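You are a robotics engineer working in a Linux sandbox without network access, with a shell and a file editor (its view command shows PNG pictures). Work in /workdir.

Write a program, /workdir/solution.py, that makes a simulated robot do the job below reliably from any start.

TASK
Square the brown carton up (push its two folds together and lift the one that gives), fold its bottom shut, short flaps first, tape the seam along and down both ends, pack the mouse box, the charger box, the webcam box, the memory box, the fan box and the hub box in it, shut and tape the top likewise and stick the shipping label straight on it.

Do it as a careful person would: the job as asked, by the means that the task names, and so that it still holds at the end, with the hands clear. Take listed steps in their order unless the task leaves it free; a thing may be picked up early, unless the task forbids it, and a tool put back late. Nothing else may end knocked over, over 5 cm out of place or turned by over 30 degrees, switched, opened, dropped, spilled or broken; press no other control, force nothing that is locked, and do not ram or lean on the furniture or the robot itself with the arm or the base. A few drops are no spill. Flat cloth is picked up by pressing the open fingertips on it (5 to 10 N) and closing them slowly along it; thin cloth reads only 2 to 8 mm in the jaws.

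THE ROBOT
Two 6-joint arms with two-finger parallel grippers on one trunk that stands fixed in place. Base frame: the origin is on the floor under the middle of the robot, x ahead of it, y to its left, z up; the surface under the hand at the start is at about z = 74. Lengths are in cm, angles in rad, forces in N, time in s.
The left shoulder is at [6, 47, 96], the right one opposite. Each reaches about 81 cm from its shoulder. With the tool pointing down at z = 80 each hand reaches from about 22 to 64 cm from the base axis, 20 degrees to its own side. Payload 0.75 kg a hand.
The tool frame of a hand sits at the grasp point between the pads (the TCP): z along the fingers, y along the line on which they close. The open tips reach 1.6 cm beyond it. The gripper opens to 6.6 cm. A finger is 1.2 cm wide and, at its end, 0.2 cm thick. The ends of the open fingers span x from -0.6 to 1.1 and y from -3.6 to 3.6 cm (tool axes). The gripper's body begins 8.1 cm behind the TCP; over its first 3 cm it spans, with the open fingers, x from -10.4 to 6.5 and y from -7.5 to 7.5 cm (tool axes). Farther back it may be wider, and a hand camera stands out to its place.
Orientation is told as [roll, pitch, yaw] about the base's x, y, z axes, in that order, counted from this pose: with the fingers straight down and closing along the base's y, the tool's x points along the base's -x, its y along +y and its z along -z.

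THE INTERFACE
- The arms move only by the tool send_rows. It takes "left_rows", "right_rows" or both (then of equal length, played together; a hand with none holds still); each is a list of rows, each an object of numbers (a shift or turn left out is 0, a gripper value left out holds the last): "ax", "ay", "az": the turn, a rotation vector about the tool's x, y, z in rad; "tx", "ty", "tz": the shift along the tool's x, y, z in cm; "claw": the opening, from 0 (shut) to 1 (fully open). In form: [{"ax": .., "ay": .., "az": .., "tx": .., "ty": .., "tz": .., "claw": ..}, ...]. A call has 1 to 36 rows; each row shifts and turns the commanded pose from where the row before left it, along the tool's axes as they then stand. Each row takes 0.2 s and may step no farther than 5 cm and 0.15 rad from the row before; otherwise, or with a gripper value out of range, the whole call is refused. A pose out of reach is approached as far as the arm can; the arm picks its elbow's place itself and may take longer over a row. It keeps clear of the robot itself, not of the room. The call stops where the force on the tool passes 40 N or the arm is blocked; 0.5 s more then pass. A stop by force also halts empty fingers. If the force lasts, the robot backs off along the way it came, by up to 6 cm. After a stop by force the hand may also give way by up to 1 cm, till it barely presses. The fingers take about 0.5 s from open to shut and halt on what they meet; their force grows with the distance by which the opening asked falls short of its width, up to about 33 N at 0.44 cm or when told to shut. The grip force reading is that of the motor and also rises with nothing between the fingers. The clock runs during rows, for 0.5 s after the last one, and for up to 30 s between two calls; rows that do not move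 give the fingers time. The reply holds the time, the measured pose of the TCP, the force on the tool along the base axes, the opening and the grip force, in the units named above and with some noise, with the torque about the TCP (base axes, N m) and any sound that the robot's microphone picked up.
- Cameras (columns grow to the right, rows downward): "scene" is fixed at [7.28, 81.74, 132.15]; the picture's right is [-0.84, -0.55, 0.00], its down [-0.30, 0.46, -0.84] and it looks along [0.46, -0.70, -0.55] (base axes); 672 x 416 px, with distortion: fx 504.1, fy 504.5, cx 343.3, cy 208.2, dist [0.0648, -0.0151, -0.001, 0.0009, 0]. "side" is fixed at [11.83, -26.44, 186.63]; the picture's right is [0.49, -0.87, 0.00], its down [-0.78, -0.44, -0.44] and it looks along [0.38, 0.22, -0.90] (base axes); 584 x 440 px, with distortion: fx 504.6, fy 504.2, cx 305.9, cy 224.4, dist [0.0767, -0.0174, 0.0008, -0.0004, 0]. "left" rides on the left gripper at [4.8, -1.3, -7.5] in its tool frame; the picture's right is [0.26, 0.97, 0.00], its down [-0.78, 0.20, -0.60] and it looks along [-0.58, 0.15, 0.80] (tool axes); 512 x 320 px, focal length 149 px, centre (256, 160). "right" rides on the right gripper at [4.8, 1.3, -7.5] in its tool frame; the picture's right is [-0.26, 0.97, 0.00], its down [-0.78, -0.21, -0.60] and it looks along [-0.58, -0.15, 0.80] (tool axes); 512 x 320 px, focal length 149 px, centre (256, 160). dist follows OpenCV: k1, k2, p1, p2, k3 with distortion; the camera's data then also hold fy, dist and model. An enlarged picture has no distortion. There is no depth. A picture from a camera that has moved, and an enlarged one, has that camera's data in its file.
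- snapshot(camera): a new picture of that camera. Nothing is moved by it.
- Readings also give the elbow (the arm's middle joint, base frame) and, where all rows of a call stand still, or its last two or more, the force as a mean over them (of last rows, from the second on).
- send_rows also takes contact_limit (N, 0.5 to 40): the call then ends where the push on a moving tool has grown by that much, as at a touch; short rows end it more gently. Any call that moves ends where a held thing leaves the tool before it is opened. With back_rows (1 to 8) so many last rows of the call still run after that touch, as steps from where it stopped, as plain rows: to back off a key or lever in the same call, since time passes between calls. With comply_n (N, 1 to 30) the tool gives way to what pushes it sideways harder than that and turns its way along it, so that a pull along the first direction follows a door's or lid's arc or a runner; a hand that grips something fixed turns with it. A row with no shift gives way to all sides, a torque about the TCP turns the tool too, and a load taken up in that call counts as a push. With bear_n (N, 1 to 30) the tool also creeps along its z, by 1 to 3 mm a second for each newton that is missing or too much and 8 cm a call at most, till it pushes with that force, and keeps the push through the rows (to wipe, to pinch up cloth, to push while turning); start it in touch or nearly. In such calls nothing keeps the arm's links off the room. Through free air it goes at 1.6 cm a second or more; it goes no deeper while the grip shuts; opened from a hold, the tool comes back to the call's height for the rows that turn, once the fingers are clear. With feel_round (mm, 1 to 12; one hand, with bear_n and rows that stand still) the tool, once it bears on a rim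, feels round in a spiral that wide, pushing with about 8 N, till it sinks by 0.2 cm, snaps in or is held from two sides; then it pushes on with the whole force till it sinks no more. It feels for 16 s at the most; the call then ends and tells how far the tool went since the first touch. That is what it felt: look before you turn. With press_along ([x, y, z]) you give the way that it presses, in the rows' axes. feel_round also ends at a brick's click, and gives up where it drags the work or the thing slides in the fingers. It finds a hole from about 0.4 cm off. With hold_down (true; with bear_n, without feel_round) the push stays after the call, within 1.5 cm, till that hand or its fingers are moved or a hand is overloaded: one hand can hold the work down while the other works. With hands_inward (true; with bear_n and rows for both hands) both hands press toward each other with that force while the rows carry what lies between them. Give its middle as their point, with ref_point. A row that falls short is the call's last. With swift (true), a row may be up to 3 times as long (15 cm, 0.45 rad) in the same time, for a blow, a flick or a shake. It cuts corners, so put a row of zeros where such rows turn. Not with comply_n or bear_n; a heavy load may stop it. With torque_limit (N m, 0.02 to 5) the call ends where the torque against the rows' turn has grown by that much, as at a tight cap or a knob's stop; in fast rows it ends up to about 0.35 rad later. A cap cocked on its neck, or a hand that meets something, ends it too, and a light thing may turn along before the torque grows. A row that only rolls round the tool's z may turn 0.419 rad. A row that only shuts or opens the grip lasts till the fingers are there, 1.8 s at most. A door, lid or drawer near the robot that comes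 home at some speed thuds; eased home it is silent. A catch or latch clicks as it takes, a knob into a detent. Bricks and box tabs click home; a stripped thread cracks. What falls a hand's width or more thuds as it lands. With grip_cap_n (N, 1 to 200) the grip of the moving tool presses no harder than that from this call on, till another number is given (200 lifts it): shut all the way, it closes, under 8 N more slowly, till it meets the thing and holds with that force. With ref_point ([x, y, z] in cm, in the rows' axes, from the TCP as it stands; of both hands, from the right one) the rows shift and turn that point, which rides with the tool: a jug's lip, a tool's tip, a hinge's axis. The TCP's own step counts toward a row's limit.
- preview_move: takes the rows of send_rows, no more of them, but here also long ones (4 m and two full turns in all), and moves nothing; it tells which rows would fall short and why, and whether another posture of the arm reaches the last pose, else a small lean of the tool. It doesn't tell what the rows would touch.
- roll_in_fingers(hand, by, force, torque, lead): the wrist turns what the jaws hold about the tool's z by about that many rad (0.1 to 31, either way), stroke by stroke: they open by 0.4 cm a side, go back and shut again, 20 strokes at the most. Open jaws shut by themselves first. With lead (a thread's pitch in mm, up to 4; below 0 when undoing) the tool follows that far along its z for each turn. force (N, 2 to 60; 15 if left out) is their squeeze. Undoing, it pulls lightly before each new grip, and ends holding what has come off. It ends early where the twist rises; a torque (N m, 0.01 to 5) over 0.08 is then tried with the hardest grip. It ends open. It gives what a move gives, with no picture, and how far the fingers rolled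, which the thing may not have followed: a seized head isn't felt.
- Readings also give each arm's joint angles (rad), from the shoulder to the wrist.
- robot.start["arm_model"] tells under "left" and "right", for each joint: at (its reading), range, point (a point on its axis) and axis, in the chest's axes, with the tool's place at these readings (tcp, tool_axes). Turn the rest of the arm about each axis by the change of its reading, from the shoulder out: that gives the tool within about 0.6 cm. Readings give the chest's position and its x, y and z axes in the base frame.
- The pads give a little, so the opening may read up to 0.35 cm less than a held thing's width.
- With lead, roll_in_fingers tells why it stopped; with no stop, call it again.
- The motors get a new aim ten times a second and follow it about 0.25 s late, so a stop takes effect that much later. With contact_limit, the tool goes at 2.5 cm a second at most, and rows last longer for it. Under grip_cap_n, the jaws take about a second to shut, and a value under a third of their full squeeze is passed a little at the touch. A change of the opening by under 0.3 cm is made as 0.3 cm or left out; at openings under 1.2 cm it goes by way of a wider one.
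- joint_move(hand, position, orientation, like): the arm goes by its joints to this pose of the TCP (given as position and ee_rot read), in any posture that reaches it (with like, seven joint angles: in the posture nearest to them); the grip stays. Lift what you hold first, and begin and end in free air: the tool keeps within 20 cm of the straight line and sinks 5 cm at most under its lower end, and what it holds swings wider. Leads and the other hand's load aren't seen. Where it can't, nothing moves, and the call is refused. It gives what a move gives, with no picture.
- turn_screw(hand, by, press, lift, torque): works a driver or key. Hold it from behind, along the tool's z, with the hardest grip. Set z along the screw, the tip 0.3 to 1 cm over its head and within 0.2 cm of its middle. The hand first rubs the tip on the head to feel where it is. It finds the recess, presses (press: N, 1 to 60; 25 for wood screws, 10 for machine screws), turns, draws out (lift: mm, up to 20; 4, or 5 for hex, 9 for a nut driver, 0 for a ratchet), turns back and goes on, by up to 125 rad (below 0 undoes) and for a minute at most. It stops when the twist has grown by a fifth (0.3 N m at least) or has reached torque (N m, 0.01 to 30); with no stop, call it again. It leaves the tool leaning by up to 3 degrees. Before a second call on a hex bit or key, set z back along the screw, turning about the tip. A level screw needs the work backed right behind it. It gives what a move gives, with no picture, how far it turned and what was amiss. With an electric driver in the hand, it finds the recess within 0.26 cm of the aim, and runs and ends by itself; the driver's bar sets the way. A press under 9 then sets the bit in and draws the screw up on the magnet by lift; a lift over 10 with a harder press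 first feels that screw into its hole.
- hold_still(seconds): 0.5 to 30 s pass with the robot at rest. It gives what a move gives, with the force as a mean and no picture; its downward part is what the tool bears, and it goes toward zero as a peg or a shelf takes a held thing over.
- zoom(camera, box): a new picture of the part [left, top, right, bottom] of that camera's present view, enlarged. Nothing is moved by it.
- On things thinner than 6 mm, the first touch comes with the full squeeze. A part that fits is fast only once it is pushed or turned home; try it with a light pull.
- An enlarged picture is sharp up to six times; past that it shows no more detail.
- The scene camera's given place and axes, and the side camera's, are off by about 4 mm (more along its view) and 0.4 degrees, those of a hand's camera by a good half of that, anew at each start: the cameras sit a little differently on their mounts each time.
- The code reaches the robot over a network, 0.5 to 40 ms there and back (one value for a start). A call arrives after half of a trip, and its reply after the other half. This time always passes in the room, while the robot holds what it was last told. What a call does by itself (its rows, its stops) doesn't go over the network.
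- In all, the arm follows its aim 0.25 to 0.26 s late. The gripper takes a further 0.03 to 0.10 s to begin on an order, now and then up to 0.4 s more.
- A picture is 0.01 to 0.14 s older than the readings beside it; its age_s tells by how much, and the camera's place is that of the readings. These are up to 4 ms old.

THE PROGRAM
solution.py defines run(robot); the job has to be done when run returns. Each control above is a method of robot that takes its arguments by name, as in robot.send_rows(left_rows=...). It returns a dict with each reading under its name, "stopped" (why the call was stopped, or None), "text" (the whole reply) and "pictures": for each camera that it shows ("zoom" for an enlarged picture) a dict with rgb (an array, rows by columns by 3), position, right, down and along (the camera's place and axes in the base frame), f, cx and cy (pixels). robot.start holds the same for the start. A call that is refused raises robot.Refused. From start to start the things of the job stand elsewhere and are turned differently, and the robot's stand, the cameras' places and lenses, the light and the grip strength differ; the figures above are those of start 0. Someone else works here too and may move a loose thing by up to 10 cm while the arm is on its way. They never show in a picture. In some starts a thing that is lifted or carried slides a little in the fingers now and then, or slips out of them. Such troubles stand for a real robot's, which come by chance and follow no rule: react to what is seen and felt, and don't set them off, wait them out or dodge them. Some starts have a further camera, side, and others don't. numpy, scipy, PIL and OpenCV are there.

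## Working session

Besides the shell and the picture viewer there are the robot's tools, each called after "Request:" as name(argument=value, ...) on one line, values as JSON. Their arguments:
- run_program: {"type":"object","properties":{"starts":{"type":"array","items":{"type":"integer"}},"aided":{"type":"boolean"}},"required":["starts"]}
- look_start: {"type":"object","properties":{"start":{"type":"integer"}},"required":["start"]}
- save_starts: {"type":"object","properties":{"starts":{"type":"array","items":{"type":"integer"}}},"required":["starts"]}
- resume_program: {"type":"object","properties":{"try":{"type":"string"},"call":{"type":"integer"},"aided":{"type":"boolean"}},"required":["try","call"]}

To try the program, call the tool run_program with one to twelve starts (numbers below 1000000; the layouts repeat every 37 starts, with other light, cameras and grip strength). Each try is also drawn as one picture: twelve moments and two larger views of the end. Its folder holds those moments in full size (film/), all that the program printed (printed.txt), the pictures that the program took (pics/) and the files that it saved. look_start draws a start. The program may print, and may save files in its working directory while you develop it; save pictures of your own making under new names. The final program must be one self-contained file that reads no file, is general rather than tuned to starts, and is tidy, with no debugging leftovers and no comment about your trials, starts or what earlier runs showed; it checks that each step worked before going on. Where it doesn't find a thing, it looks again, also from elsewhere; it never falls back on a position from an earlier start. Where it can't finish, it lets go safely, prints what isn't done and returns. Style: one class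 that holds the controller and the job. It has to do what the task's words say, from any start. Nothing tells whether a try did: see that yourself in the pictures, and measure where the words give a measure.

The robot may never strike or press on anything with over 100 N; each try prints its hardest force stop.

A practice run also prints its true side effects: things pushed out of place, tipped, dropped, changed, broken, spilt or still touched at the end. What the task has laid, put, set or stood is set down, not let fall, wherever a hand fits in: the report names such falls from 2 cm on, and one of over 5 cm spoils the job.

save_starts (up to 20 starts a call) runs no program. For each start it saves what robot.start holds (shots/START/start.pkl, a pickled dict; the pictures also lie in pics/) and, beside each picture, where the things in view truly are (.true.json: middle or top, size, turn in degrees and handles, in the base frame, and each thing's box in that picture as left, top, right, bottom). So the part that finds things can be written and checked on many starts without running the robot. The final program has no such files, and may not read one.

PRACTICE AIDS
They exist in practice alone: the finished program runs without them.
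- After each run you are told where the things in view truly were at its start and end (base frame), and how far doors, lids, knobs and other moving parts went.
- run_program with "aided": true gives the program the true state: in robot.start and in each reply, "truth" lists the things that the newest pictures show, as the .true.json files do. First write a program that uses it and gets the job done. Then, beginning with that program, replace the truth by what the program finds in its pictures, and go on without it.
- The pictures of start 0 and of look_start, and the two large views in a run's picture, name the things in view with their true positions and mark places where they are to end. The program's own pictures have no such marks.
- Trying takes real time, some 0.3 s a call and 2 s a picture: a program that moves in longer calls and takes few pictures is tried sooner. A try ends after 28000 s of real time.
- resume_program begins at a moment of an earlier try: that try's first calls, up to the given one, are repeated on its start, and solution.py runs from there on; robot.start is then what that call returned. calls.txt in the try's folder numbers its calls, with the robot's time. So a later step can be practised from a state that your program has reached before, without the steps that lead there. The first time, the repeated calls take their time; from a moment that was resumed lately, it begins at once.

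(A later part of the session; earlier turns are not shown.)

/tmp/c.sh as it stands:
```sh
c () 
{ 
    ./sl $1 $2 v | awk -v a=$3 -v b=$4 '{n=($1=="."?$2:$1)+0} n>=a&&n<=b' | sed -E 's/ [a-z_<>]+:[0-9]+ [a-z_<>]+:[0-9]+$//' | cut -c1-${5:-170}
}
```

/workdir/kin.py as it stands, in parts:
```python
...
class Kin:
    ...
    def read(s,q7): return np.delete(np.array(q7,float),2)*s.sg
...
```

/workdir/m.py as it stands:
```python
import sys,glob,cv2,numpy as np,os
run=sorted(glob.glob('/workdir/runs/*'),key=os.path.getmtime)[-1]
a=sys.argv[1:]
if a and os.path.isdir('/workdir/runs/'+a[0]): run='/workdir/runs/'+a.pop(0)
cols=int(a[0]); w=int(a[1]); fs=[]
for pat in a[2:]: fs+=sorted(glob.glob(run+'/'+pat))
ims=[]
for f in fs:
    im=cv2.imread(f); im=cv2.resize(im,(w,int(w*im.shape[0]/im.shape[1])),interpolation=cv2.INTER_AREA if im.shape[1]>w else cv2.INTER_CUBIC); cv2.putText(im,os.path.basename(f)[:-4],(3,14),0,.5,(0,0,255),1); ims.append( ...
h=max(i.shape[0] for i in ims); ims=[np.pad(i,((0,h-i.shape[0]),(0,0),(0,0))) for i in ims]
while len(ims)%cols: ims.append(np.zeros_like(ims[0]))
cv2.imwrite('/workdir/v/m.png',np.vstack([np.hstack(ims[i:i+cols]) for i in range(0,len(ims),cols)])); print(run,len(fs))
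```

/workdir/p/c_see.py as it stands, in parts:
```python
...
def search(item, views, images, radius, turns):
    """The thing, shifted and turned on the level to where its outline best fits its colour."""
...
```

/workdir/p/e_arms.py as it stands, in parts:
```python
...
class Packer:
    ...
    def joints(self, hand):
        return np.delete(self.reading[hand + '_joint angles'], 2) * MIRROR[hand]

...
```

View /workdir/v/m.png

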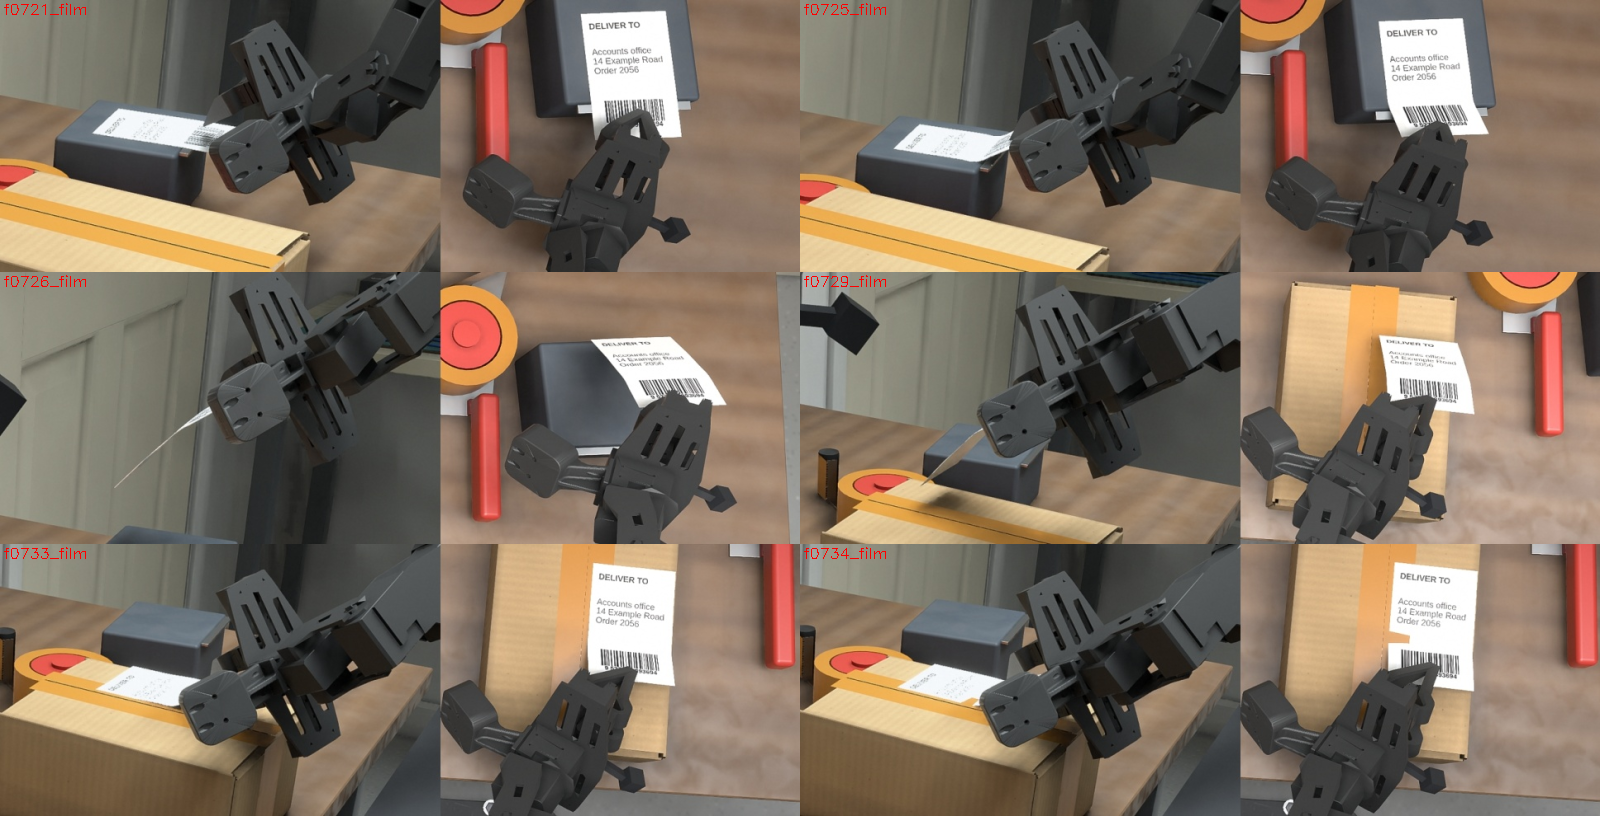

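```bash
cd /workdir && grep -E "gauge" runs/086_start9/log.txt | sed -E 's/ +/ /g' | cut -c1-100; grep -nE "^ *(72[4-9]|73[0-5])\b" runs/086_start9/calls.txt | cut -c1-200; ls runs/086_start9/film runs/086_start9/pics | tail -40 | tr '\n' ' '; grep -E "^ +(72[0-9]|73[0-9]) " runs/086_start9/log.txt | cut -c1-150
```

```text
 277 gauge gun slid [0.17 0.04 0.09] [-0. -0.9 -0.1] w 2.16 | err [-0.2 0.12 -0.13] 2.3 tilt 89 | ga
 288 gauge gun slid [ 0.16 0.04 -0.03] [-0.4 0.6 0.1] w 2.34 | err [-0.14 0.13 -0.23] 3.4 tilt 90 | 
 294 gauge gun slid [ 0.12 0.02 -0.02] [0.3 0.2 0.6] w 2.16 | err [-0.15 0.17 -0.11] 3.1 tilt 91 | g
 313 gauge gun slid [ 0.17 -0.01 0.13] [ 0.7 -3.4 1.3] w 2.49 | err [-0.12 0.24 0.2 ] -0.6 tilt 90 |
 319 gauge gun slid [ 0.09 -0.06 -0.07] [ 0.7 0.6 -0.3] w 2.49 | err [-0.17 0.22 -0.05] -0.6 tilt 89
 326 gauge gun slid [0.49 0.04 0.07] [-1.1 2.4 -0.8] w 2.16 | err [-0.05 0.09 -0.2 ] 2.7 tilt 92 | g
 407 gauge hub slid [-0.02 -0.01 -0.1 ] [ 0.1 -0.8 0.1] w 3.48 | err [-0.34 0.31 -0.11] -0.1 tilt 25
 440 gauge fan slid [-0.1 0. -0.11] [ 0.2 -7.2 0.1] w 5.40 | err [-0.37 0.37 -0.02] 0.1 tilt 26 | pa
 475 gauge memory slid [ 0.01 -0.03 -0.14] [ 0.6 -2.5 -0.1] w 4.02 | err [-0.34 0.35 -0.15] -0.6 til
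 507 gauge webcam slid [-0.01 -0.01 0.03] [-0.8 -2.5 -0.9] w 4.92 | err [-0.39 0.39 -0.08] 1.2 tilt 
 541 gauge mouse slid [ 0.07 -0.06 0.01] [ 0.2 -0.9 -0.1] w 5.43 | err [-0.28 0.38 -0.17] 0.0 tilt 0
 574 gauge charger slid [ 0.05 -0.03 0.07] [ 0.2 -0.1 -0.4] w 4.74 | err [-0.41 0.46 0.02] -0.9 tilt
 650 gauge gun slid [ 0.16 -0.07 -0.05] [ 0.1 -1.1 -0.1] w 2.16 | err [-0.18 0.18 -0.1 ] 0.0 tilt 89
 660 gauge gun slid [ 0.15 0.12 -0.01] [-0.4 0.2 1. ] w 2.28 | err [-0.18 0.25 -0.16] -1.1 tilt 90 |
 666 gauge gun slid [0.04 0.11 0.05] [0.5 0.4 0.7] w 2.16 | err [-0.17 0.25 -0.16] 0.8 tilt 91 | gau
 684 gauge gun slid [-0.23 -0.02 0.19] [ 0.4 -2.8 0.4] w 2.34 | err [-0.19 0.24 0.13] -1.1 tilt 90 |
 690 gauge gun slid [0.06 0.01 0. ] [-0.4 0.1 -0.2] w 2.37 | err [-0.12 0.19 0.17] -0.5 tilt 89 | ga
 697 gauge gun slid [ 0.2 -0.03 -0.13] [-0.5 1.7 -0.6] w 2.16 | err [-0.12 0.24 -0.03] -0.1 tilt 92 
724:724 1023.8 s send_rows
725:725 1029.4 s send_rows
726:726 1029.4 s zoom
727:727 1029.4 s zoom
728:728 1033.9 s send_rows
729:729 1034.8 s send_rows
730:730 1035.8 s send_rows
731:731 1036.7 s send_rows
732:732 1040.4 s send_rows
733:733 1042.0 s send_rows
734:734 1045.3 s send_rows
735:735 1048.9 s send_rows
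947_zoom.json 947_zoom.png 948_zoom.json 948_zoom.png 949_zoom.json 949_zoom.png 950_zoom.json 950_zoom.png 951_zoom.json 951_zoom.png 952_zoom.json 952_zoom.png 954_zoom.json 954_zoom.png 957_zoom.json 957_zoom.png 961_zoom.json 961_zoom.png 964_zoom.json 964_zoom.png 967_zoom.json 967_zoom.png 970_zoom.json 970_zoom.png 973_zoom.json 973_zoom.png 976_zoom.json 976_zoom.png 979_zoom.json 979_zoom.png 982_zoom.json 982_zoom.png 985_zoom.json 985_zoom.png 988_zoom.json 988_zoom.png 991_zoom.json 991_zoom.png 995_zoom.json 995_zoom.png    727 spot carton crate [38.56 -1.42 79.2 ] yaw -2.3 [-0. 90. 90. 87. 87.] q0.91 c0.69 moved 0.0 | err [-0.2   0.33  0.  ] -0.3 frb=90 frt=88 leb=90 
```

```bash
cd /workdir && . /tmp/c.sh; grep -n "tape \[" -A1 runs/086_start3/log.txt | cut -c1-200; c 086_start3 16 660 745 150 | head -75; python3 m.py 086_start3 1 1400 'f07*_tape.jpg'
```

```text
260:   tape [0.29 0.11 0.15 0.28 0.25 0.18 0.18 0.19 0.19 0.19 0.2  0.21 0.21 0.22 0.23 0.27 0.23 0.26]
261-STEP 6 turn the carton over  call 364 t 564 real 417
--
533:   tape [0.28 0.19 0.18 0.1  0.1  0.09 0.24 0.25 0.25 0.25 0.25 0.26 0.27 0.28 0.29 0.32 0.35 0.36]
534-ERROR 16 738 RuntimeError('the tape does not run all along the seam and down both ends') ['tape_seam:1783', 'check_tape:1994', 'check_tape:1757']
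 661 spot gun gun [56.83 -25.33 76.9] yaw 7.3 q0.97 c0.63 moved 0.0 | err [-0.17 0.07 0.] -0.7 tilt 0 | hover:1126
 . 662 t921 r [52.4 -27.7 82.] lag[0.1 -0. 0.1] F[2. 1. 2.] w4.58 close_in:1135
 665 spot gun gun [56.82 -25.35 76.9] yaw 7.2 q0.97 c0.63 moved 0.0 | err [-0.18 0.05 0.] -0.8 tilt 0 | close_in:1137
 . 666 t923 r [52.4 -27.7 76.9] lag[0.1 -0. -0.] F[1. 0. 2.] w4.58 grip_gun:1649
 . 667 t925 r [52.4 -27.6 76.9] lag[0.2 -0. -0.] F[-0. 0. 6.] w2.16 grip:914
 . 668 t933 r [47. -26.1 117.4] lag[0.4 -0.1 0.] F[8. 1. -4.] w2.16 T0.11 h13.8
 . 669 t936 r [51.9 -5.7 107.2] lag[-0.3 -0. 0.6] F[-9. -5. -4.] w2.16 T0.10 h3.6
 672 gauge gun slid [0.15 0.07 0.19] [-0.8 0. 0.4] w 2.16 | err [-0.12 -0.29 -0.02] 4.7 tilt 90 |
 674 spot carton crate [38.93 -5.99 79.2] yaw 0.8 [-0. 90. 90. 88. 90.] q0.96 c0.65 moved 0.1 | err [-0.29 -0.03 0.] -0.2 bab=90 bat=88 baw=91 frb=90 
 . 675 t938 r [52.8 -5.4 100.3] lag[-0.1 0.1 0.6] F[1. 1. -2.] w2.16 T0.13 h-3.5 roll:1703
 . 676 t939 r [52.8 -5.6 99.6] lag[-0. -0. -0.] F[1. 0. -2.] w2.16 T0.12 h-4.1 settle:942
 . 677 t940 r [51.9 -6. 99.1] lag[0.5 -0.5 -0.5] F[13. 4. -7.] w2.16 T-0.46 h-4.6
 678 heard: rip
 . 678 t941 r [51.9 -6.1 99.2] lag[0.5 -0.5 -0.5] F[13. 3. -7.] w2.24 T-0.81 h-4.5
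 . 679 t941 r [51.9 -6.1 99.2] lag[0.6 -0.5 -0.4] F[14. 4. -8.] w2.30 T-0.86 h-4.4
 . 680 t942 r [51.9 -6.1 99.3] lag[0.6 -0.5 -0.4] F[13. 3. -8.] w2.36 T-0.84 h-4.3
 . 681 t943 r [51.8 -6.1 99.4] lag[0.6 -0.6 -0.3] F[13. 3. -8.] w2.40 T-0.94 h-4.1
 684 gauge gun slid [0.2 0.09 -0.06] [-1.4 0.6 -0.1] w 2.40 | err [-0.13 -0.25 -0.07] 4.1 tilt 90 | gauge_gun:1687
 . 685 t944 r [51.8 -6.1 99.4] lag[0.6 -0.6 -0.3] F[11. 2. -7.] w2.38 T-0.93 h-4.6
 686 heard: rip, rip
 . 686 t947 r [51.9 -6. 102.8] lag[0.7 -0.5 -0.4] F[4. 0. -9.] w2.40 T-0.73 h-1.2
 . 687 t948 r [52.9 -5.8 104.9] lag[0.1 -0.2 0.1] F[-9. -4. -4.] w2.16 T0.14 h1.1
 690 gauge gun slid [0.14 0.06 0.05] [0.5 0.9 1.] w 2.16 | err [-0.1 -0.38 -0.09] 7.2 tilt 90 | gauge_gun:1687
 . 691 t950 r [48.7 -5.6 106.7] lag[-0. -0.1 -0.4] F[8. 4. -6.] w2.16 T0.12 h2.6
 692 heard: rip
 . 692 t952 r [48.6 -5.4 105.1] lag[-0.1 0. 1.2] F[2. 0. 3.] w2.16 T0.20 h0.9
 693 heard: rip, rip
 . 693 t955 r [44. -5.7 105.2] lag[0.2 -0.2 1.9] F[7. 3. 2.] w2.16 T-0.12 h1.3
 . 694 t958 l [37.2 0.4 85.3] lag[0.4 -0.4 1.9] F[-6. 10. 17.] w0.00 tape_seam:1771
 695 heard: rip, rip, rip
 . 695 t962 r [28.3 -5.9 105.1] lag[0.2 -0.2 1.8] F[6. 2. 4.] w2.16 T-0.17 h1.3
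 . 696 t965 r [23. -5.8 105.4] lag[-0.1 -0. 0.1] F[4. 4. -6.] w2.16 T0.15 h1.6
 . 697 t967 r [16.6 -6. 102.7] lag[0. -0.1 0.2] F[3. 3. -3.] w2.16 T0.27 h0.5
 . 698 t969 r [10.8 -6.7 94.8] lag[0.1 -0. 0.5] F[1. 1. 0.] w2.16 T0.32 h-2.3 roll:1703
 . 699 t970 r [10.6 -6.8 94.2] lag[-0.1 -0.1 -0.2] F[0. 0. -1.] w2.16 T0.34 h-2.6 settle:942
 . 700 t971 r [11.9 -6.7 94.3] lag[-0.2 0.1 -0.1] F[-4. -5. -0.] w2.18 T0.52 h-2.8
 701 heard: rip
 . 701 t972 r [11.8 -6.7 94.2] lag[-0.5 0.1 -0.2] F[-6. -3. -2.] w2.30 T0.93 h-1.2
 . 702 t973 r [11.7 -6.7 94.2] lag[-0.6 0. -0.2] F[-7. -2. -3.] w2.38 T1.03 h-0.4
 . 703 t974 r [11.8 -6.6 94.2] lag[-0.6 0.1 -0.1] F[-7. -2. -0.] w2.44 T1.09 h0.2
 . 704 t974 r [11.8 -6.6 94.2] lag[-0.6 0.1 -0.2] F[-8. -3. 0.] w2.48 T1.14 h0.7
 . 705 t975 r [11.7 -6.7 94.2] lag[-0.7 0.1 -0.2] F[-8. -3. -2.] w2.52 T1.26 h1.1
 708 gauge gun slid [0.28 -0.18 -0.01] [2.4 -2.5 1.2] w 2.52 | err [-0.19 -0.03 0.04] 0.6 tilt 90 | gauge_gun:1687
 709 heard: rip
 . 709 t978 r [11.8 -6.6 96.2] lag[-0.6 0.1 -0.3] F[-5. 3. -11.] w2.56 T1.10 h-1.0
 710 heard: rip, rip
 . 710 t981 r [11.9 -6.6 92.8] lag[-0.5 0.1 0.1] F[-8. -3. 2.] w2.58 T1.02 h-4.4
 . 711 t983 r [10.7 -6.7 96.] lag[0. -0. -0.2] F[2. 4. -10.] w2.58 T0.25 h-4.6
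 714 gauge gun slid [0.18 -0. 0.05] [0.1 0.6 2.2] w 2.58 | err [-0.24 -0.14 -0.25] 0.6 tilt 90 | gauge_gun:1687
 715 heard: snap
 . 715 t987 r [18.7 -6.1 113.3] lag[0. -0. 0.1] F[1. 2. -8.] w2.52 T0.19 h9.0
 . 716 t988 l [36.7 11.4 93.3] lag[0. 0.1 -0.1] F[5. -4. -1.] w0.00 tape_seam:1778
 . 717 t991 r [46.8 -21.9 109.4] lag[0.1 -0.2 0.2] F[-7. -0. -5.] w2.16 T-0.05 h11.9 tape_seam:1779
 . 718 t994 r [46.9 -26.1 118.3] lag[0.1 -0.3 -0.] F[0. 1. -8.] w2.16 T0.20 h13.8
 721 gauge gun slid [0.33 0.43 -0.07] [-0.9 0.8 -0.3] w 2.16 | err [-0.02 -0.35 -0.15] 0.1 tilt 90 | gauge_gun:1687
 . 723 t1003 r [51.4 -28. 77.2] lag[0.3 -0. 0.5] F[1. 1. -0.] w2.16 T0.02 h-6.9
 . 724 t1004 r [51.2 -28. 76.6] lag[0.1 -0.1 -0.1] F[0. 0. 2.] w4.56 grip:914
 . 725 t1006 r [51.1 -28. 88.5] lag[-0. -0.1 -0.2] F[-1. -0. -3.] w4.56 let_go_of_gun:1660
 728 spot gun gun [56.84 -25.38 76.9] yaw 6.4 q0.96 c0.67 moved 0.2 | err [-0.16 0.02 0.] -0.6 tilt 0 | let_go_of_gun:1661
 730 spot carton crate [38.71 -5.05 79.2] yaw 0.2 [-0. 90. 90. 88. 90.] q0.84 c0.61 moved 1.0 | err [-0.2 0. 0.] 0.2 bab=90 bat=90 baw=91 frt=90 let=9
 . 731 t1011 l [28.2 54.4 106.7] lag[-0.1 0.1 -0.1] F[0. -2. -5.] w0.00 travel:1034
 . 732 t1016 r [54.7 -13.7 88.] lag[0. -0. 0.2] F[-13. -4. 1.] w6.56 travel:1034
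 . 736 t1021 r [28.4 -53.9 106.5] lag[-0. -0.2 -0.1] F[5. -2. 2.] w6.56 travel:1034
 . 739 t1023 l [28.2 54.6 107.] lag[-0.1 0.3 0.2] F[3. 0. -1.] w2.00 grip:914
 . 740 t1025 l [28.6 54. 114.9] lag[0. -0. 0.1] F[-4. -1. -5.] w2.00 back_off:1862
 . 741 t1027 l [28.9 53.6 122.5] lag[0.1 -0.2 -0.3] F[-4. -0. -7.] w2.00 back_off:1862
 . 742 t1028 r [28.3 -53.9 106.4] lag[-0.1 -0.2 -0.1] F[4. -2. 1.] w6.56 grip:914
 . 743 t1030 r [28.4 -54. 114.5] lag[-0.1 -0. -0.] F[-4. 1. -4.] w6.56 back_off:1862
 . 744 t1032 r [28.4 -54.1 122.6] lag[-0.1 0. 0.] F[-3. 2. -6.] w6.56 back_off:1862
 . 745 t1034 l [28.5 53.8 106.7] lag[0.3 -0.4 -0.1] F[5. 1. 4.] w2.00 travel:1034
/workdir/runs/086_start3 1
```

View /workdir/v/m.png

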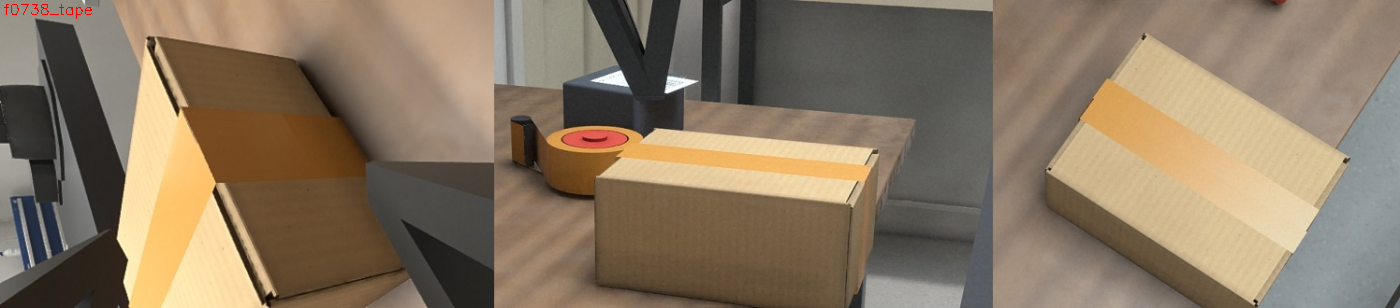

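```bash
cd /workdir && grep -l "left the tool" runs/*/log.txt runs/*/printed.txt 2>/dev/null | tr '\n' ' '; for f in $(grep -l "left the tool" runs/*/log.txt); do echo "== $f"; grep -B7 -A1 -m2 "STOPPED.*left the tool" $f | sed -E 's/ +/ /g' | cut -c1-150; done
```

```text
runs/086_start2/log.txt runs/086_start30/log.txt runs/086_start2/printed.txt runs/086_start30/printed.txt == runs/086_start2/log.txt
 . 270 t449 r [ 40.8 -21.7 76.9] lag[ 0.1 0. -0. ] F[2. 1. 2.] w4.60 grip_gun:1649 take_gun:1675 tape_seam:1762
 . 271 t450 r [ 40.8 -21.7 76.8] lag[ 0.1 0.1 -0.1] F[ 1. -1. 10.] w2.18 grip:914 grip_gun:1651 take_gun:1675
 . 272 t459 r [ 46.9 -24.5 117.2] lag[ 0.2 0.1 -0.3] F[ 8. -0. -4.] w2.18 T0.13 h5.6 take_gun:1676 tape_seam:1762
 . 273 t462 r [ 50.7 -5.4 114.8] lag[-0.1 -0.1 0.1] F[-9. -4. -5.] w2.18 T0.15 h3.1 roll:1703 tape_seam:1763
 276 gauge gun slid [-0.01 0.25 -0.2 ] [ 0.8 0.5 -0. ] w 2.18 | err [ 0.19 0.32 -0.16] -3.1 tilt 91 | gauge_gun:1687 tape_seam:1764
 278 spot carton tube [37.36 -5.09 87.1 ] yaw -1.2 [ 0. 90. 90. 88. 90.] q0.93 c0.63 moved 0.0 | err [0.35 0.27 0. ] -0.2 bab=88 baw=90 frb=90 leb=90 
 . 279 t464 r [ 51.2 -5.6 108. ] lag[ 0.1 -0.1 0.5] F[ 0. 1. -2.] w2.18 T0.09 h-3.6 roll:1703 tape_end:1719 tape_seam:1766
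 STOPPED 280 stopped in row 2 (right hand): the held thing left the tool; the commanded pose is now the measured one
 . 280 t466 r [ 51.3 -5.5 107.3] lag[0. 0. 0.] F[ 1. -0. -1.] w0.00 T0.02 h-4.2 settle:942 tape_end:1720 tape_seam:1766
== runs/086_start30/log.txt
 . 98 t165 l [33.1 36.3 80. ] lag[-0.1 0.2 -0.2] F[ 2. -1. 2.] w6.44 settle:942 close_in:1136 take_box:1282
 . 99 t166 l [33. 36.2 80. ] lag[-0.2 0.1 -0.2] F[-1. 1. -4.] w6.44 settle:942 close_in:1136 take_box:1282
 . 100 t167 l [33.2 36. 80.2] lag[-0.1 -0.1 0. ] F[-1. 2. -4.] w6.44 settle:942 close_in:1136 take_box:1282
 103 spot mouse mouse [33.25 36.1 75.9 ] yaw -43.8 q0.96 c0.79 moved 0.0 | err [ 0.55 -0.3 0. ] 0.2 tilt 0 | close_in:1137 take_box:1282 move_box:1323
 . 104 t168 l [33.2 35.9 77.3] lag[ 0. -0.1 0.1] F[ 2. -1. 3.] w6.44 take_box:1285 move_box:1323 make_room:1332
 . 105 t169 l [33.2 36. 77.3] lag[-0. -0.1 0.1] F[ 3. -1. 9.] w5.47 grip:914 take_box:1288 move_box:1323
 . 106 t170 l [33.2 36.2 84.1] lag[ 0. 0.1 -0.1] F[-1. 0. -4.] w5.66 take_box:1296 move_box:1323 make_room:1332
 STOPPED 107 stopped in row 1 (left hand): the held thing left the tool; the commanded pose is now the measured one
 . 107 t172 l [33.6 36.2 84.4] lag[0. 0. 0.] F[-0. 0. -1.] w0.00 travel:1034 approach:1043 set_box_down:1308
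```

```bash
cd /workdir && for r in runs/086_start* runs/085_start*; do echo "$(basename $r): $(grep -E 'break_open' $r/log.txt | grep -E '^    \.' | grep -v -E 'travel|settle|drag_carton|hover' | head -4 | tail -3 | sed -E 's/ +/ /g; s/\[ /[/g; s/ \]/]/g; s/ w6\.[0-9]+//g; s/ break_open.*//; s/^ \. [0-9]+ t[0-9]+//; s/([lr]) \[[^]]*\]/\1/g; s/lag//g' | tr '\n' '|')"; done | cut -c1-260; grep -n "def fingertips" -A6 p/a_geo.py
```

```text
086_start0:  l [0. 0. 0.] F[-2. 1. 3.] r [0. 0. 0.] F[0. 2. 3.]| l [-0.2 -0.2 0.1] F[-1. -0. 3.] r [-0. 0.1 0.1] F[-4. -2. 3.]| l [0.6 1. 0.1] F[-5. 11. 13.] r [0.6 -0.8 0.4] F[-8. -17. 15.]|
086_start19:  l [0.2 1.3 0.1] F[-5. 15. 15.] r [0.8 -0.7 0.5] F[-7. -20. 16.]| r [0.6 -2.3 -2.3] F[0. -20. -2.]| l [0.4 1. -0.2] F[-3. 7. 1.] r [0.7 0.1 2.2] F[-3. -7. 12.]|
086_start2:  l [0.6 1.2 0.1] F[-4. 14. 4.] r [0.8 -0.8 0.4] F[-7. -19. 12.]| r [0.6 -1.9 -1.5] F[1. -17. -1.]| l [0.4 0.9 0.1] F[-3. 7. 2.] r [0.8 0.1 2.1] F[-2. -7. 12.]|
086_start3:  l [0. 0. 0.] F[-2. 3. 7.] r [0. 0. 0.] F[4. 7. 1.]| l [-0.1 -0. -0.2] F[-4. 1. 2.] r [0.1 -0.2 0.1] F[-3. -2. 2.]| l [0.5 1.1 0.2] F[-6. 15. 12.] r [1. -1. 0.4] F[-8. -23. 18.]|
086_start30: 
086_start5:  l [0.6 1. 0.] F[-2. 11. 16.] r [0.9 -0.8 0.4] F[-8. -20. 17.]| r [0.3 -2. -1.3] F[-1. -21. 0.]| l [0.4 1.3 -0.5] F[2. 7. 1.] r [1. 0.1 2.] F[-2. -7. 14.]|
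086_start6:  l [0.6 1.1 0.] F[-2. 14. 10.] r [0.7 -0.9 0.3] F[-9. -24. 16.]| r [0.5 -1.9 -1.5] F[0. -18. -1.]| l [0.5 1. 0.1] F[-3. 6. 2.] r [0.6 0.3 2.2] F[-4. -7. 14.]|
086_start9:  l [0.6 1. 0.] F[-6. 13. 13.] r [0.9 -0.9 0.4] F[-9. -24. 17.]| r [0.6 -2. -1.6] F[-1. -19. -0.]| l [0.5 0.8 -0.1] F[-5. 3. 2.] r [0.6 0.2 1.9] F[-3. -5. 6.]|
085_start0: 
085_start2: 
085_start3: 
085_start30:  l [0.5 1.3 0.2] F[4. 14. 1.] r [0.5 -0.6 0.5] F[-7. -19. 11.]| r [0.5 -1.9 -1.8] F[2. -17. -0.]| l [0.4 0.9 0.1] F[-4. 5. 1.] r [0.6 0.3 2.3] F[-3. -7. 12.]|
085_start5: 
085_start9:  l [0.5 1. -0.] F[-3. 13. 10.] r [0.8 -0.9 0.3] F[-9. -24. 16.]| r [0.7 -2. -1.7] F[1. -16. -1.]| l [0.5 0.8 -0.1] F[-2. 6. 2.] r [0.5 0.2 2.1] F[-3. -7. 11.]|
72:def fingertips(point, z, x):
73-    """The tool pose that has the ends of the fingers at the point."""
74-    axes = axes_from(z, x)
75-    return point - TIP * axes[:, 2], axes
76-
77-
78-def shifted(pose, by):
```

```bash
cd /workdir && . /tmp/c.sh; c 086_start0 2 195 275 200 | grep -v -E "spot (mouse|webcam|memory|fan|charger|hub|gun|feeder)" | head -60; grep -E "^(25[0-2]) " runs/086_start0/joints.txt | cut -c1-140
```

```text
 196 spot carton lying [44.86 9.87 74.] yaw -99.7 [88. 0. 0. 0. 0.] q0.78 c0.71 moved 0.1 | err [0.06 -0.13 -0.2] 0.3 bab=0 bat=0 baw=178 leb=0 let=0 lew=2 rib=0 rit=0 riw=2 | hover:1126 break_open:14
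 . 197 t281 l [47.5 22.8 76.7] lag[0.4 0. 0.2] F[2. -0. 1.] w6.61 r [40.2 -19. 76.5] lag[0.3 0.1 0.1] F[-4. -2. 3.] w6.61
 . 198 t282 l [46.7 22.6 76.1] lag[-0.4 -0.1 -0.4] F[5. -2. -3.] w6.61 r [40. -18.9 76.4] lag[0.1 0.1 0.1] F[1. 1. 2.] w6.61 settle:942
 . 199 t283 l [47.2 22.9 76.5] lag[0.1 0.1 -0.] F[-4. 1. -1.] w6.61 r [39.6 -19. 76.2] lag[-0.3 0.1 -0.2] F[4. 1. -3.] w6.61 settle:942
 . 200 t284 r [40. -19.2 76.3] lag[0.1 -0.1 -0.1] F[-0. -0. -2.] w6.61 settle:942
 . 201 t286 l [47.2 22.4 75.9] lag[0. 0. 0.] F[-2. 1. 3.] w6.57 r [40.3 -18.4 75.9] lag[0. 0. 0.] F[0. 2. 3.] w6.61
 . 202 t287 l [47.5 22.4 76.] lag[0.3 -0.1 0.1] F[-4. 2. 0.] w6.61 grip:914
 . 203 t289 l [48. 24.1 84.4] lag[0.4 0. 0.8] F[-2. -0. -4.] w6.61 back_off:1862
 . 204 t291 l [47.9 25.7 92.1] lag[0.1 0. 0.8] F[-1. -0. -5.] w6.61 back_off:1862
 . 205 t292 r [40.4 -18.4 75.9] lag[0.1 -0.1 -0.] F[-2. -1. -1.] w6.61 grip:914
 . 206 t294 r [40. -21. 83.7] lag[0.1 -0.1 0.5] F[4. 3. -3.] w6.61 back_off:1862
 . 207 t296 r [39.4 -23.8 90.9] lag[0.1 -0.2 0.5] F[-1. 0. -4.] w6.61 back_off:1862
 . 208 t300 l [28.3 53.9 107.] lag[-0.2 0.2 0.3] F[6. 0. 2.] w6.61 travel:1034
 . 210 t306 r [28.1 -54.5 106.8] lag[-0.3 -0.3 0.2] F[1. 0. -4.] w6.61 travel:1034
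 213 spot carton lying [44.79 9.84 74.] yaw -99.9 [88. 1. -0. -1. 0.] q0.79 c0.57 moved 0.1 | err [-0.01 -0.16 -0.2] 0.1 bab=0 bat=0 baw=178 rib=0 riw=2 | recover:1879
 . 230 t315 l [47. 22.6 82.5] lag[-0.1 -0.1 -0.] F[-6. 2. 1.] w6.61 travel:1034
 . 231 t320 r [39.6 -18.9 82.6] lag[-0.1 0.2 0.2] F[2. 1. 3.] w6.61 travel:1034
 235 spot carton lying [44.85 9.87 74.] yaw -99.7 [88. 1. -0. -1. 0.] q0.77 c0.71 moved 0.1 | err [0.05 -0.13 -0.2] 0.3 bab=0 bat=0 baw=178 frb=0 frt=0 leb=0 let=0 lew=2 rib=0 riw=2 |
 . 236 t322 l [46.9 22.6 76.6] lag[-0.2 -0.2 0.1] F[-1. -0. 3.] w6.61 r [39.9 -18.9 76.5] lag[-0. 0.1 0.1] F[-4. -2. 3.] w6.61
 . 237 t323 l [47.2 22.9 76.4] lag[0.1 0.1 -0.1] F[-4. 1. 2.] w6.61 settle:942
 . 238 t324 l [47. 22.6 76.3] lag[-0. -0.1 -0.2] F[6. -2. -3.] w6.61 settle:942
 . 239 t325 r [40.1 -19.1 76.4] lag[0.2 -0.1 -0.] F[1. 1. 2.] w6.61 settle:942
 . 240 t327 l [47.4 22.3 75.8] lag[0.6 1. 0.1] F[-5. 11. 13.] w6.61 r [40.9 -17. 75.9] lag[0.6 -0.8 0.4] F[-8. -17. 15.] w6.61
 . 241 t330 r [41.2 -16.4 79.3] lag[0.5 -2. -1.1] F[-1. -20. -2.] w6.61
 . 242 t335 l [47.3 22.9 76.9] lag[0.4 1.2 -0.3] F[3. 7. 1.] w6.61 r [43.1 -4.7 90.9] lag[0.8 -0.1 2.1] F[-3. -8. 14.] w6.57
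 . 243 t336 l [47.1 22.4 76.9] lag[0.2 0.7 -0.3] F[3. 0. 0.] w6.61 r [42.6 -4.5 89.6] lag[0.3 0.1 0.8] F[-1. -4. 2.] w6.61
 . 245 t343 r [40.6 -15.1 80.4] lag[0. -0.2 -0.1] F[1. 0. 2.] w6.61
 . 246 t345 l [47.7 26.5 89.1] lag[0. 0.1 -0.3] F[-1. -0. -4.] w6.61
 250 spot carton lying [44.46 11.14 74.] yaw -100.7 [64. 1. -0. -1. 0.] q0.80 c0.62 moved 1.3 | err [0.06 -0.06 -0.2] 0.3 bab=0 bat=0 baw=154 leb=0 let=0 lew=26 rib=0 rit=0 riw=26 |
 251 left hand out of reach, approached as far as the arm can: row 10 (row 10: the arm can't take that pose from this posture; short by 3.4 cm and 0.087 rad)
 . 251 t350 l [30.7 6.2 91.1] lag[0. 0. 0.] F[4. -5. -2.] w0.00 travel:1034
 . 252 t351 l [30.8 6.3 91.2] lag[0. 0.1 0.2] F[4. -6. -1.] w2.01 grip:914
 . 253 t353 l [29. 9.4 99.2] lag[0.1 0. 1.7] F[3. -5. -0.] w2.01 back_off:1862
 . 254 t355 l [27. 12.9 105.4] lag[-0.1 0.4 1.5] F[0. -1. -5.] w2.01 back_off:1862
 . 255 t356 r [40.5 -15.2 80.2] lag[-0.1 -0.3 -0.3] F[-1. -1. 2.] w6.61 grip:914
 . 256 t358 r [40.1 -18. 87.1] lag[-0. -0. -0.3] F[5. 3. -2.] w6.61 back_off:1862
 . 257 t360 r [39.5 -21.2 94.1] lag[-0. -0.1 -0.2] F[-0. -0. -4.] w6.61 back_off:1862
 . 258 t364 l [28. 54. 106.9] lag[-0.5 0.3 0.2] F[1. 0. -4.] w2.01 travel:1034
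 . 260 t370 r [28.3 -54.2 106.6] lag[-0.1 0.1 -0.] F[1. 0. -1.] w6.61 travel:1034
 262 spot carton lying [44.49 11.1 74.] yaw -100.9 [64. 1. 1. -1. -0.] q0.81 c0.61 moved 0.0 | err [0.09 -0.1 -0.2] 0.1 bab=0 bat=0 baw=154 rib=0 rit=0 riw=26 | recover:1879
251 left travel 0.0 -1.02600 0.15700 2.14500 -0.56000 0.01200 1.11400 -1.02600 0.15700 2.14500 -0.56000 0.01200 1.11400 1.00000 1.00000 1.00
252 left grip 0.0 -1.02600 0.15700 2.14500 -0.56000 0.01200 1.11400 -1.02600 0.15200 2.14900 -0.56700 0.00500 1.10700 1.00000 1.00000 1.0000
```

```bash
cd /workdir && python3 - <<'E'
import glob,re
for d in sorted(glob.glob('runs/08[3-6]_start*')):
    last={};out=[]
    try: L=open(d+'/joints.txt').read().split('\n')
    except: continue
    log=open(d+'/log.txt').read()
    for l in L:
        p=l.split()
        if len(p)<16: continue
        h=p[1]; q=float(p[8])
        if h in last and (last[h]*q<0 or abs(q)<.15):
            m=re.search(r'\n    \. %s t.*'%p[0],log); who=' '.join(re.findall(r'([a-z_]+):\d+',m.group(0))[-2:]) if m else ''
            if 'look_around' not in who and 'settle' not in p[2]: out.append('%s%s %s %.2f>%.2f %s'%(p[0],h[0],p[2],last[h],q,who))
        last[h]=q
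    print(d[5:],' | '.join(out)[:420])
E
sed -n 95,200p p/a_geo.py
```

```text
086_start0 251l travel 1.10>0.01 approach hover | 252l grip 0.01>0.01 release recover | 279l travel 1.60>-0.59 approach hover | 292l travel -0.54>1.60 park recover
086_start19 165l travel 1.13>-0.58 approach hover | 180l travel -0.34>1.60 park stand_up
086_start2 166l travel 1.14>-0.58 approach hover | 181l travel -0.33>1.60 park stand_up
086_start3 191l travel 1.09>-0.61 approach hover | 206l travel -0.43>1.60 park stand_up
086_start30 
086_start5 172l travel 1.12>-0.57 approach hover | 187l travel -0.39>1.60 park stand_up
086_start6 143l travel 1.12>-0.59 approach hover | 158l travel -0.36>1.60 park stand_up
086_start9 164l travel 1.12>-0.62 approach hover | 178l travel -0.34>1.60 park stand_up

def placed(solids, pose):
    out = solids @ pose[1].T
    out[:, 0] += pose[0]
    out[:, 1] = solids[:, 1]
    return out


def grown(solids, by):
    out = solids.copy()
    out[:, 1] += by
    return out


CORNERS = np.array(list(itertools.product((-1., 1.), repeat=3)))
BOX_EDGES = np.array([(i, i | bit) for bit in (1, 2, 4) for i in range(8) if not i & bit])


def corners(solids):
    return solids[:, :1] + (CORNERS * solids[:, 1:2]) @ solids[:, 2:]


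def box_edges(solids, piece=2.5):
    """The edges of boxes, cut into short pieces, without those across thin sheets."""
    pieces = []
    for solid, ends in zip(solids, corners(solids)):
        for (i, j), length in zip(BOX_EDGES, np.repeat(2 * solid[1, ::-1], 4)):
            if length > 1:
                cuts = np.linspace(ends[i], ends[j], int(length / piece + 1.5))
                pieces.append(np.stack([cuts[:-1], cuts[1:]], 1))
    return np.vstack(pieces)


def ring_edges(middle, radius, count=16):
    angles = np.linspace(0, 2 * np.pi, count + 1)[:, None]
    points = middle + radius * (1 + 3.3 / count ** 2) * mix(AHEAD, ACROSS, angles)
    return np.stack([points[:-1], points[1:]], 1)


def distances(points, solids):
    """How far each point lies outside each solid."""
    beyond = np.abs((points - solids[:, :1]) @ solids[:, 2:].transpose(0, 2, 1)) - solids[:, 1:2]
    return norm(np.maximum(beyond, 0)) + np.minimum(beyond.max(-1), 0)


def crossings(eye, points, solids, reach=1.):
    """For each solid, whether the line of sight to each point meets it within this share of the way."""
    axes = solids[:, 2:].transpose(0, 2, 1)
    start, way = (eye - solids[:, :1]) @ axes, (points - eye) @ axes + 1e-9
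    first, second = (-solids[:, 1:2] - start) / way, (solids[:, 1:2] - start) / way
    enter, leave = np.minimum(first, second).max(-1), np.maximum(first, second).min(-1)
    return (enter < leave) & (enter > 0) & (enter < reach)


def crossed(eye, points, solids, reach=1.):
    return crossings(eye, points, solids, reach).any(0)


def lattice(solids, step):
    """Points all through the solids."""
    points = []
    for solid in solids:
        steps = [np.linspace(-half, half, int(np.ceil(2 * half / step)) + 1) for half in solid[1]]
        points.append(solid[0] + np.array(list(itertools.product(*steps))) @ solid[2:])
    return np.vstack(points)


# ---------------------------------------------------------------- the arms
# Joints are counted as on the right arm. An arm's error holds the offsets of its six joints, the
# shift and the turn of its base, and the shift and the turn of its camera.

SHOULDER = {hand: vec(6, 47 * SIDE[hand], 96) for hand in HANDS}
MIRROR = {LEFT: vec(-1, 1, 1, -1, 1, -1), RIGHT: np.ones(6)}
UPPER_ARM, ELBOW_OFFSET, FOREARM, WRIST_TO_TOOL = np.hypot(30, 5.955), np.arctan2(5.955, 30), 30., 19.97
LOWEST = vec(-3.054, -1.815, .5, -3.054, -1.8326, -3.054)
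HIGHEST = vec(3.054, 1.2217, 3.1067, 3.054, 2.199, 3.054)
FLANGE = np.array([[0., 0, 1], [0, 1, 0], [-1, 0, 0]])
NO_ERROR = np.zeros(18)
PARK = vec(-.3, -.4, 1.95, 0, 1.6, 0)


def forward(hand, joints, error=NO_ERROR):
    """The tool's pose, the places of elbow and wrist, and the joints' axes."""
    q = joints + error[:6]
    base = turn(error[9:12]) @ turn(UP * q[0])
    shoulder = SHOULDER[hand] + error[6:9]
    elbow = shoulder + UPPER_ARM * base @ mix(UP, AHEAD, q[1] + ELBOW_OFFSET)
    forearm = base @ turn(ACROSS * (q[1] + q[2] - np.pi / 2))
    wrist = elbow + FOREARM * forearm[:, 0]
    rolled = forearm @ turn(AHEAD * q[3])
    end = rolled @ turn(ACROSS * q[4]) @ turn(AHEAD * q[5])
    axes = base[:, 2], base[:, 1], base[:, 1], forearm[:, 0], rolled[:, 1], end[:, 0]
    return (wrist + WRIST_TO_TOOL * end[:, 0], end @ FLANGE), elbow, wrist, np.array(axes)


def backward(hand, pose, error, near=None, margin=.03):
    """The joints for a pose, in the posture nearest to the given joints; None if it is out of reach."""
    base = turn(error[9:12])
    wrist = base.T @ (pose[0] - WRIST_TO_TOOL * pose[1][:, 2] - SHOULDER[hand] - error[6:9])
    span = norm(wrist)
    if not 5 < span < UPPER_ARM + FOREARM - .15:
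        return None
    lean = np.arctan2(norm(wrist[:2]), wrist[2])
    upper = lean - np.arccos((UPPER_ARM ** 2 + span ** 2 - FOREARM ** 2) / (2 * UPPER_ARM * span)) - ELBOW_OFFSET
    lower = lean + np.arccos((FOREARM ** 2 + span ** 2 - UPPER_ARM ** 2) / (2 * FOREARM * span))
    end = (base @ turn(UP * heading(wrist)) @ turn(ACROSS * (lower - np.pi / 2))).T @ pose[1] @ FLANGE.T
```

```bash
cd /workdir && sed -n 200,247p p/a_geo.py; grep -E "^(16[5-9]|17[0-9]) left" runs/086_start19/joints.txt | cut -d' ' -f1-10 | head -8
```

```text
    end = (base @ turn(UP * heading(wrist)) @ turn(ACROSS * (lower - np.pi / 2))).T @ pose[1] @ FLANGE.T
    roll, pitch = np.arctan2(end[1, 0], -end[2, 0]), np.arccos(np.clip(end[0, 0], -1, 1))
    spin = np.arctan2(end[0, 1], end[0, 2])
    postures = [vec(heading(wrist), upper, lower - upper, *rest) - error[:6]
                for rest in ((roll, pitch, spin), (wrap(roll + np.pi), -pitch, wrap(spin + np.pi)))]
    joints = postures[0]
    if near is not None:
        for posture in postures:
            posture[3::2] = near[3::2] + wrap(posture[3::2] - near[3::2])
        joints = min(postures, key=lambda posture: np.abs(posture - near).sum())
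    return joints if (joints > LOWEST + margin).all() and (joints < HIGHEST - margin).all() else None


def sag_and_friction(hand, joints, load):
    """How far the soft joints hang from their aim, and how far they trail it."""
    (tool, axes), elbow, wrist, spins = forward(hand, joints)
    pivots = np.array([SHOULDER[hand], SHOULDER[hand], elbow, wrist, wrist, wrist])

    def levers(point):
        return (np.cross(UP, point - pivots) * spins).sum(1) / 30

    gripper = levers(wrist + 8 * axes[:, 2])
    weight = gripper[1] + levers(wrist)[1] + .7 * levers(elbow)[1]
    sag = np.radians([0, .2 + .31 * weight, .35, 2.2 * gripper[3], .9 * gripper[4], 0])
    friction = np.radians([.22, .48 + .15 * weight, .48, .27, .3, .22])
    return sag + load * levers(tool) * vec(0, 1, 1, 3, 3, 0) * .0015, friction


HAND_BODY = np.array([block((-3.5, -7.5, -11), (2.5, 7.5, -7.5)), block((-11, -2.2, -14.5), (-5.5, 2.2, -9.7)),
                      block((-6, -3, -23), (3, 3, -11)), block((4, -2.5, -8.7), (6.3, 2.5, -6.6))])
PLATFORM = np.array([block((-30, -62, 80), (18, 62, 83.3))]
                    + [block((-1, 40 * side, 83), (13, 54 * side, 100)) for side in (-1, 1)])


def finger_solids(opening):
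    """The tapering fingers as steps, in the tool's axes."""
    return np.array([block((-.6 - .29 * back, side * opening / 2, TIP - back - 1.1),
                           (.6 + .29 * back, side * (opening / 2 + .25 + .27 * back), TIP - back + .9))
                     for side in (-1, 1) for back in (.9, 2.9, 4.9, 6.9)])


def arm_solids(hand, joints, error, opening):
    pose, elbow, wrist, axes = forward(hand, joints, error)
    links = [block((-4, -4, -4), (4, 4, norm(end - start) + 3), (start, axes_from(end - start, axes[1])))
             for start, end in ((SHOULDER[hand], elbow), (elbow, wrist))]
    return np.vstack([links, placed(np.vstack([HAND_BODY, finger_solids(opening)]), pose)])


165 left travel 0.0 -1.02438 0.20166 2.60201 -0.63595 -0.57963 0.30177
169 left move 0.0 -0.97289 0.49820 2.47638 -0.45447 -0.72002 0.13737
170 left settle 0.0 -0.97289 0.49820 2.47638 -0.45447 -0.72002 0.13737
171 left move 0.0 -0.97272 0.59095 2.45394 -0.42250 -0.78389 0.09405
176 left move 0.0 -1.02518 -0.24965 2.49369 -1.80214 -0.34004 1.56072
```

```bash
cd /workdir && for r in runs/086_start* runs/083_start8 runs/085_start30; do echo "$(basename $r)"; grep -E 'close_long_flaps' $r/log.txt | grep -E '^    \.|spot' | grep -v -E 'travel|settle|hover' | head -12 | sed -E 's/ +/ /g; s/\[ /[/g; s/ \]/]/g; s/ w0\.[0-9]+//g; s/ close_long.*//; s/^ \. ([0-9]+) t[0-9]+/\1/; s/([lr]) \[[^]]*\]/\1/g; s/lag//g; s/.*(\[[^]]*\]) q.*/A\1/' | awk 'NR%6!=1 && NR%6!=5' | tr '\n' '|' ; echo; done | cut -c1-420
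```

```text
086_start0

086_start19
250 l [0.6 -0.1 0.7] F[-3. 6. 6.] r [0.5 0.1 1.7] F[-1. -3. 17.]|251 l [0.4 -0. 0.4] F[-4. 7. 3.]|252 l [0.4 -0.4 2.1] F[-0. 2. 15.] r [0. -0.2 -0.3] F[0. -0. -4.]|A[0. 90. 90. 88. 88.]|644 l [0.4 -0.4 0.6] F[-3. 6. 5.] r [0.5 0.3 1.7] F[-6. -8. 16.]|645 l [0.4 -0.2 0.3] F[-3. 6. 4.]|646 l [0.6 -0.7 2.1] F[-5. 11. 16.] r [0.2 0. 0.] F[4. 2. -3.]|A[-0. 90. 90. 88. 87.]|
086_start2
255 l [0.5 -0.3 0.6] F[-3. 6. 6.] r [0.7 0.4 1.7] F[0. -2. 14.]|256 l [0.4 -0.2 0.3] F[-2. 6. 4.]|257 l [0.3 -0.6 2.] F[-2. 2. 14.] r [0.1 0.1 -0.2] F[-0. 0. -4.]|A[0. 90. 90. 88. 90.]|
086_start3
277 l [0.4 0.1 0.6] F[-3. 6. 6.] r [0.6 0.1 1.6] F[0. -2. 15.]|278 l [0.3 0.1 0.1] F[-5. 10. 5.]|279 l [0.3 -0.3 2.1] F[3. -1. 13.] r [0. -0.1 -0.1] F[-1. 0. -4.]|A[1. 90. 90. 89. 90.]|651 l [0.4 -0.3 0.7] F[-4. 6. 5.] r [0.6 0.4 1.7] F[-7. -9. 18.]|652 l [0.2 -0.3 0.4] F[-3. 5. 4.]|653 l [0.4 -0.8 2.1] F[-6. 10. 16.] r [0.3 0.1 -0.1] F[4. 4. -4.]|A[-0. 90. 90. 88. 90.]|
086_start30

086_start5
259 l [0.5 -0.1 1.8] F[-6. 11. 16.] r [0.2 -0.4 -0.7] F[1. -8. 2.]|260 l [0. 0. 0.] F[2. 0. 5.]|294 l [-0.1 0.1 0.] F[1. 1. 2.] r [1.3 -1.6 0.2] F[1. 0. 3.]|299 l [1.9 1.7 0.4] F[-8. 32. 14.]|301 r [0.8 -0.8 0.1] F[4. 3. 0.]|A[2. 90. 90. 90. 79.]|
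086_start6
226 l [0.4 -0. 0.6] F[-2. 6. 5.] r [0.5 0.2 1.6] F[-1. -2. 16.]|227 l [0.2 -0. 0.4] F[-3. 7. 4.]|228 l [0.2 -0.4 2.1] F[-0. 1. 14.] r [0. -0.1 -0.3] F[-1. -0. -4.]|A[0. 90. 90. 90. 91.]|
086_start9
252 l [0.6 0. 0.6] F[-3. 7. 7.] r [0.4 0.3 1.6] F[0. -4. 15.]|253 l [0.4 0.1 0.1] F[-4. 7. 4.]|254 l [0.4 -0.3 2.] F[0. 2. 15.] r [-0.1 0. -0.] F[-0. 0. -4.]|A[0. 90. 90. 91. 91.]|626 l [0.5 -0.6 0.5] F[-4. 7. 8.] r [0.7 0.4 1.6] F[-6. -8. 17.]|627 l [0.8 0.3 0.2] F[-9. 23. 10.]|628 l [1. -0.7 2.6] F[-6. 14. 20.] r [0.5 -0.1 -0.2] F[2. 2. -3.]|A[-0. 90. 90. 87. 87.]|
083_start8
239 l [0.3 -0.2 0.8] F[-2. 6. 5.] r [0.3 0.4 1.7] F[-1. -3. 15.]|240 l [0.2 0.1 0.4] F[-3. 6. 2.]|241 l [0.2 -0.2 2.1] F[-0. 1. 13.] r [-0.1 0.2 -0.2] F[-1. 1. -4.]|A[0. 90. 90. 89. 89.]|595 l [0.1 0.1 0.6] F[-4. 6. 6.] r [0.6 0.7 1.6] F[-5. -6. 16.]|596 l [0.1 0.2 0.3] F[-3. 6. 4.]|597 l [0.4 -0.4 2.1] F[-5. 7. 12.] r [0.3 0.4 0.1] F[3. 4. -4.]|A[-0. 90. 90. 89. 91.]|
085_start30
230 l [0.4 0.2 0.6] F[-2. 7. 5.] r [0.5 -0. 1.8] F[2. -3. 14.]|231 l [0.4 0.2 0.4] F[-4. 7. 3.]|232 l [0.3 -0.3 2.1] F[-3. 2. 14.] r [-0.1 -0.1 0.] F[1. -0. -4.]|A[0. 90. 90. 90. 90.]|
```

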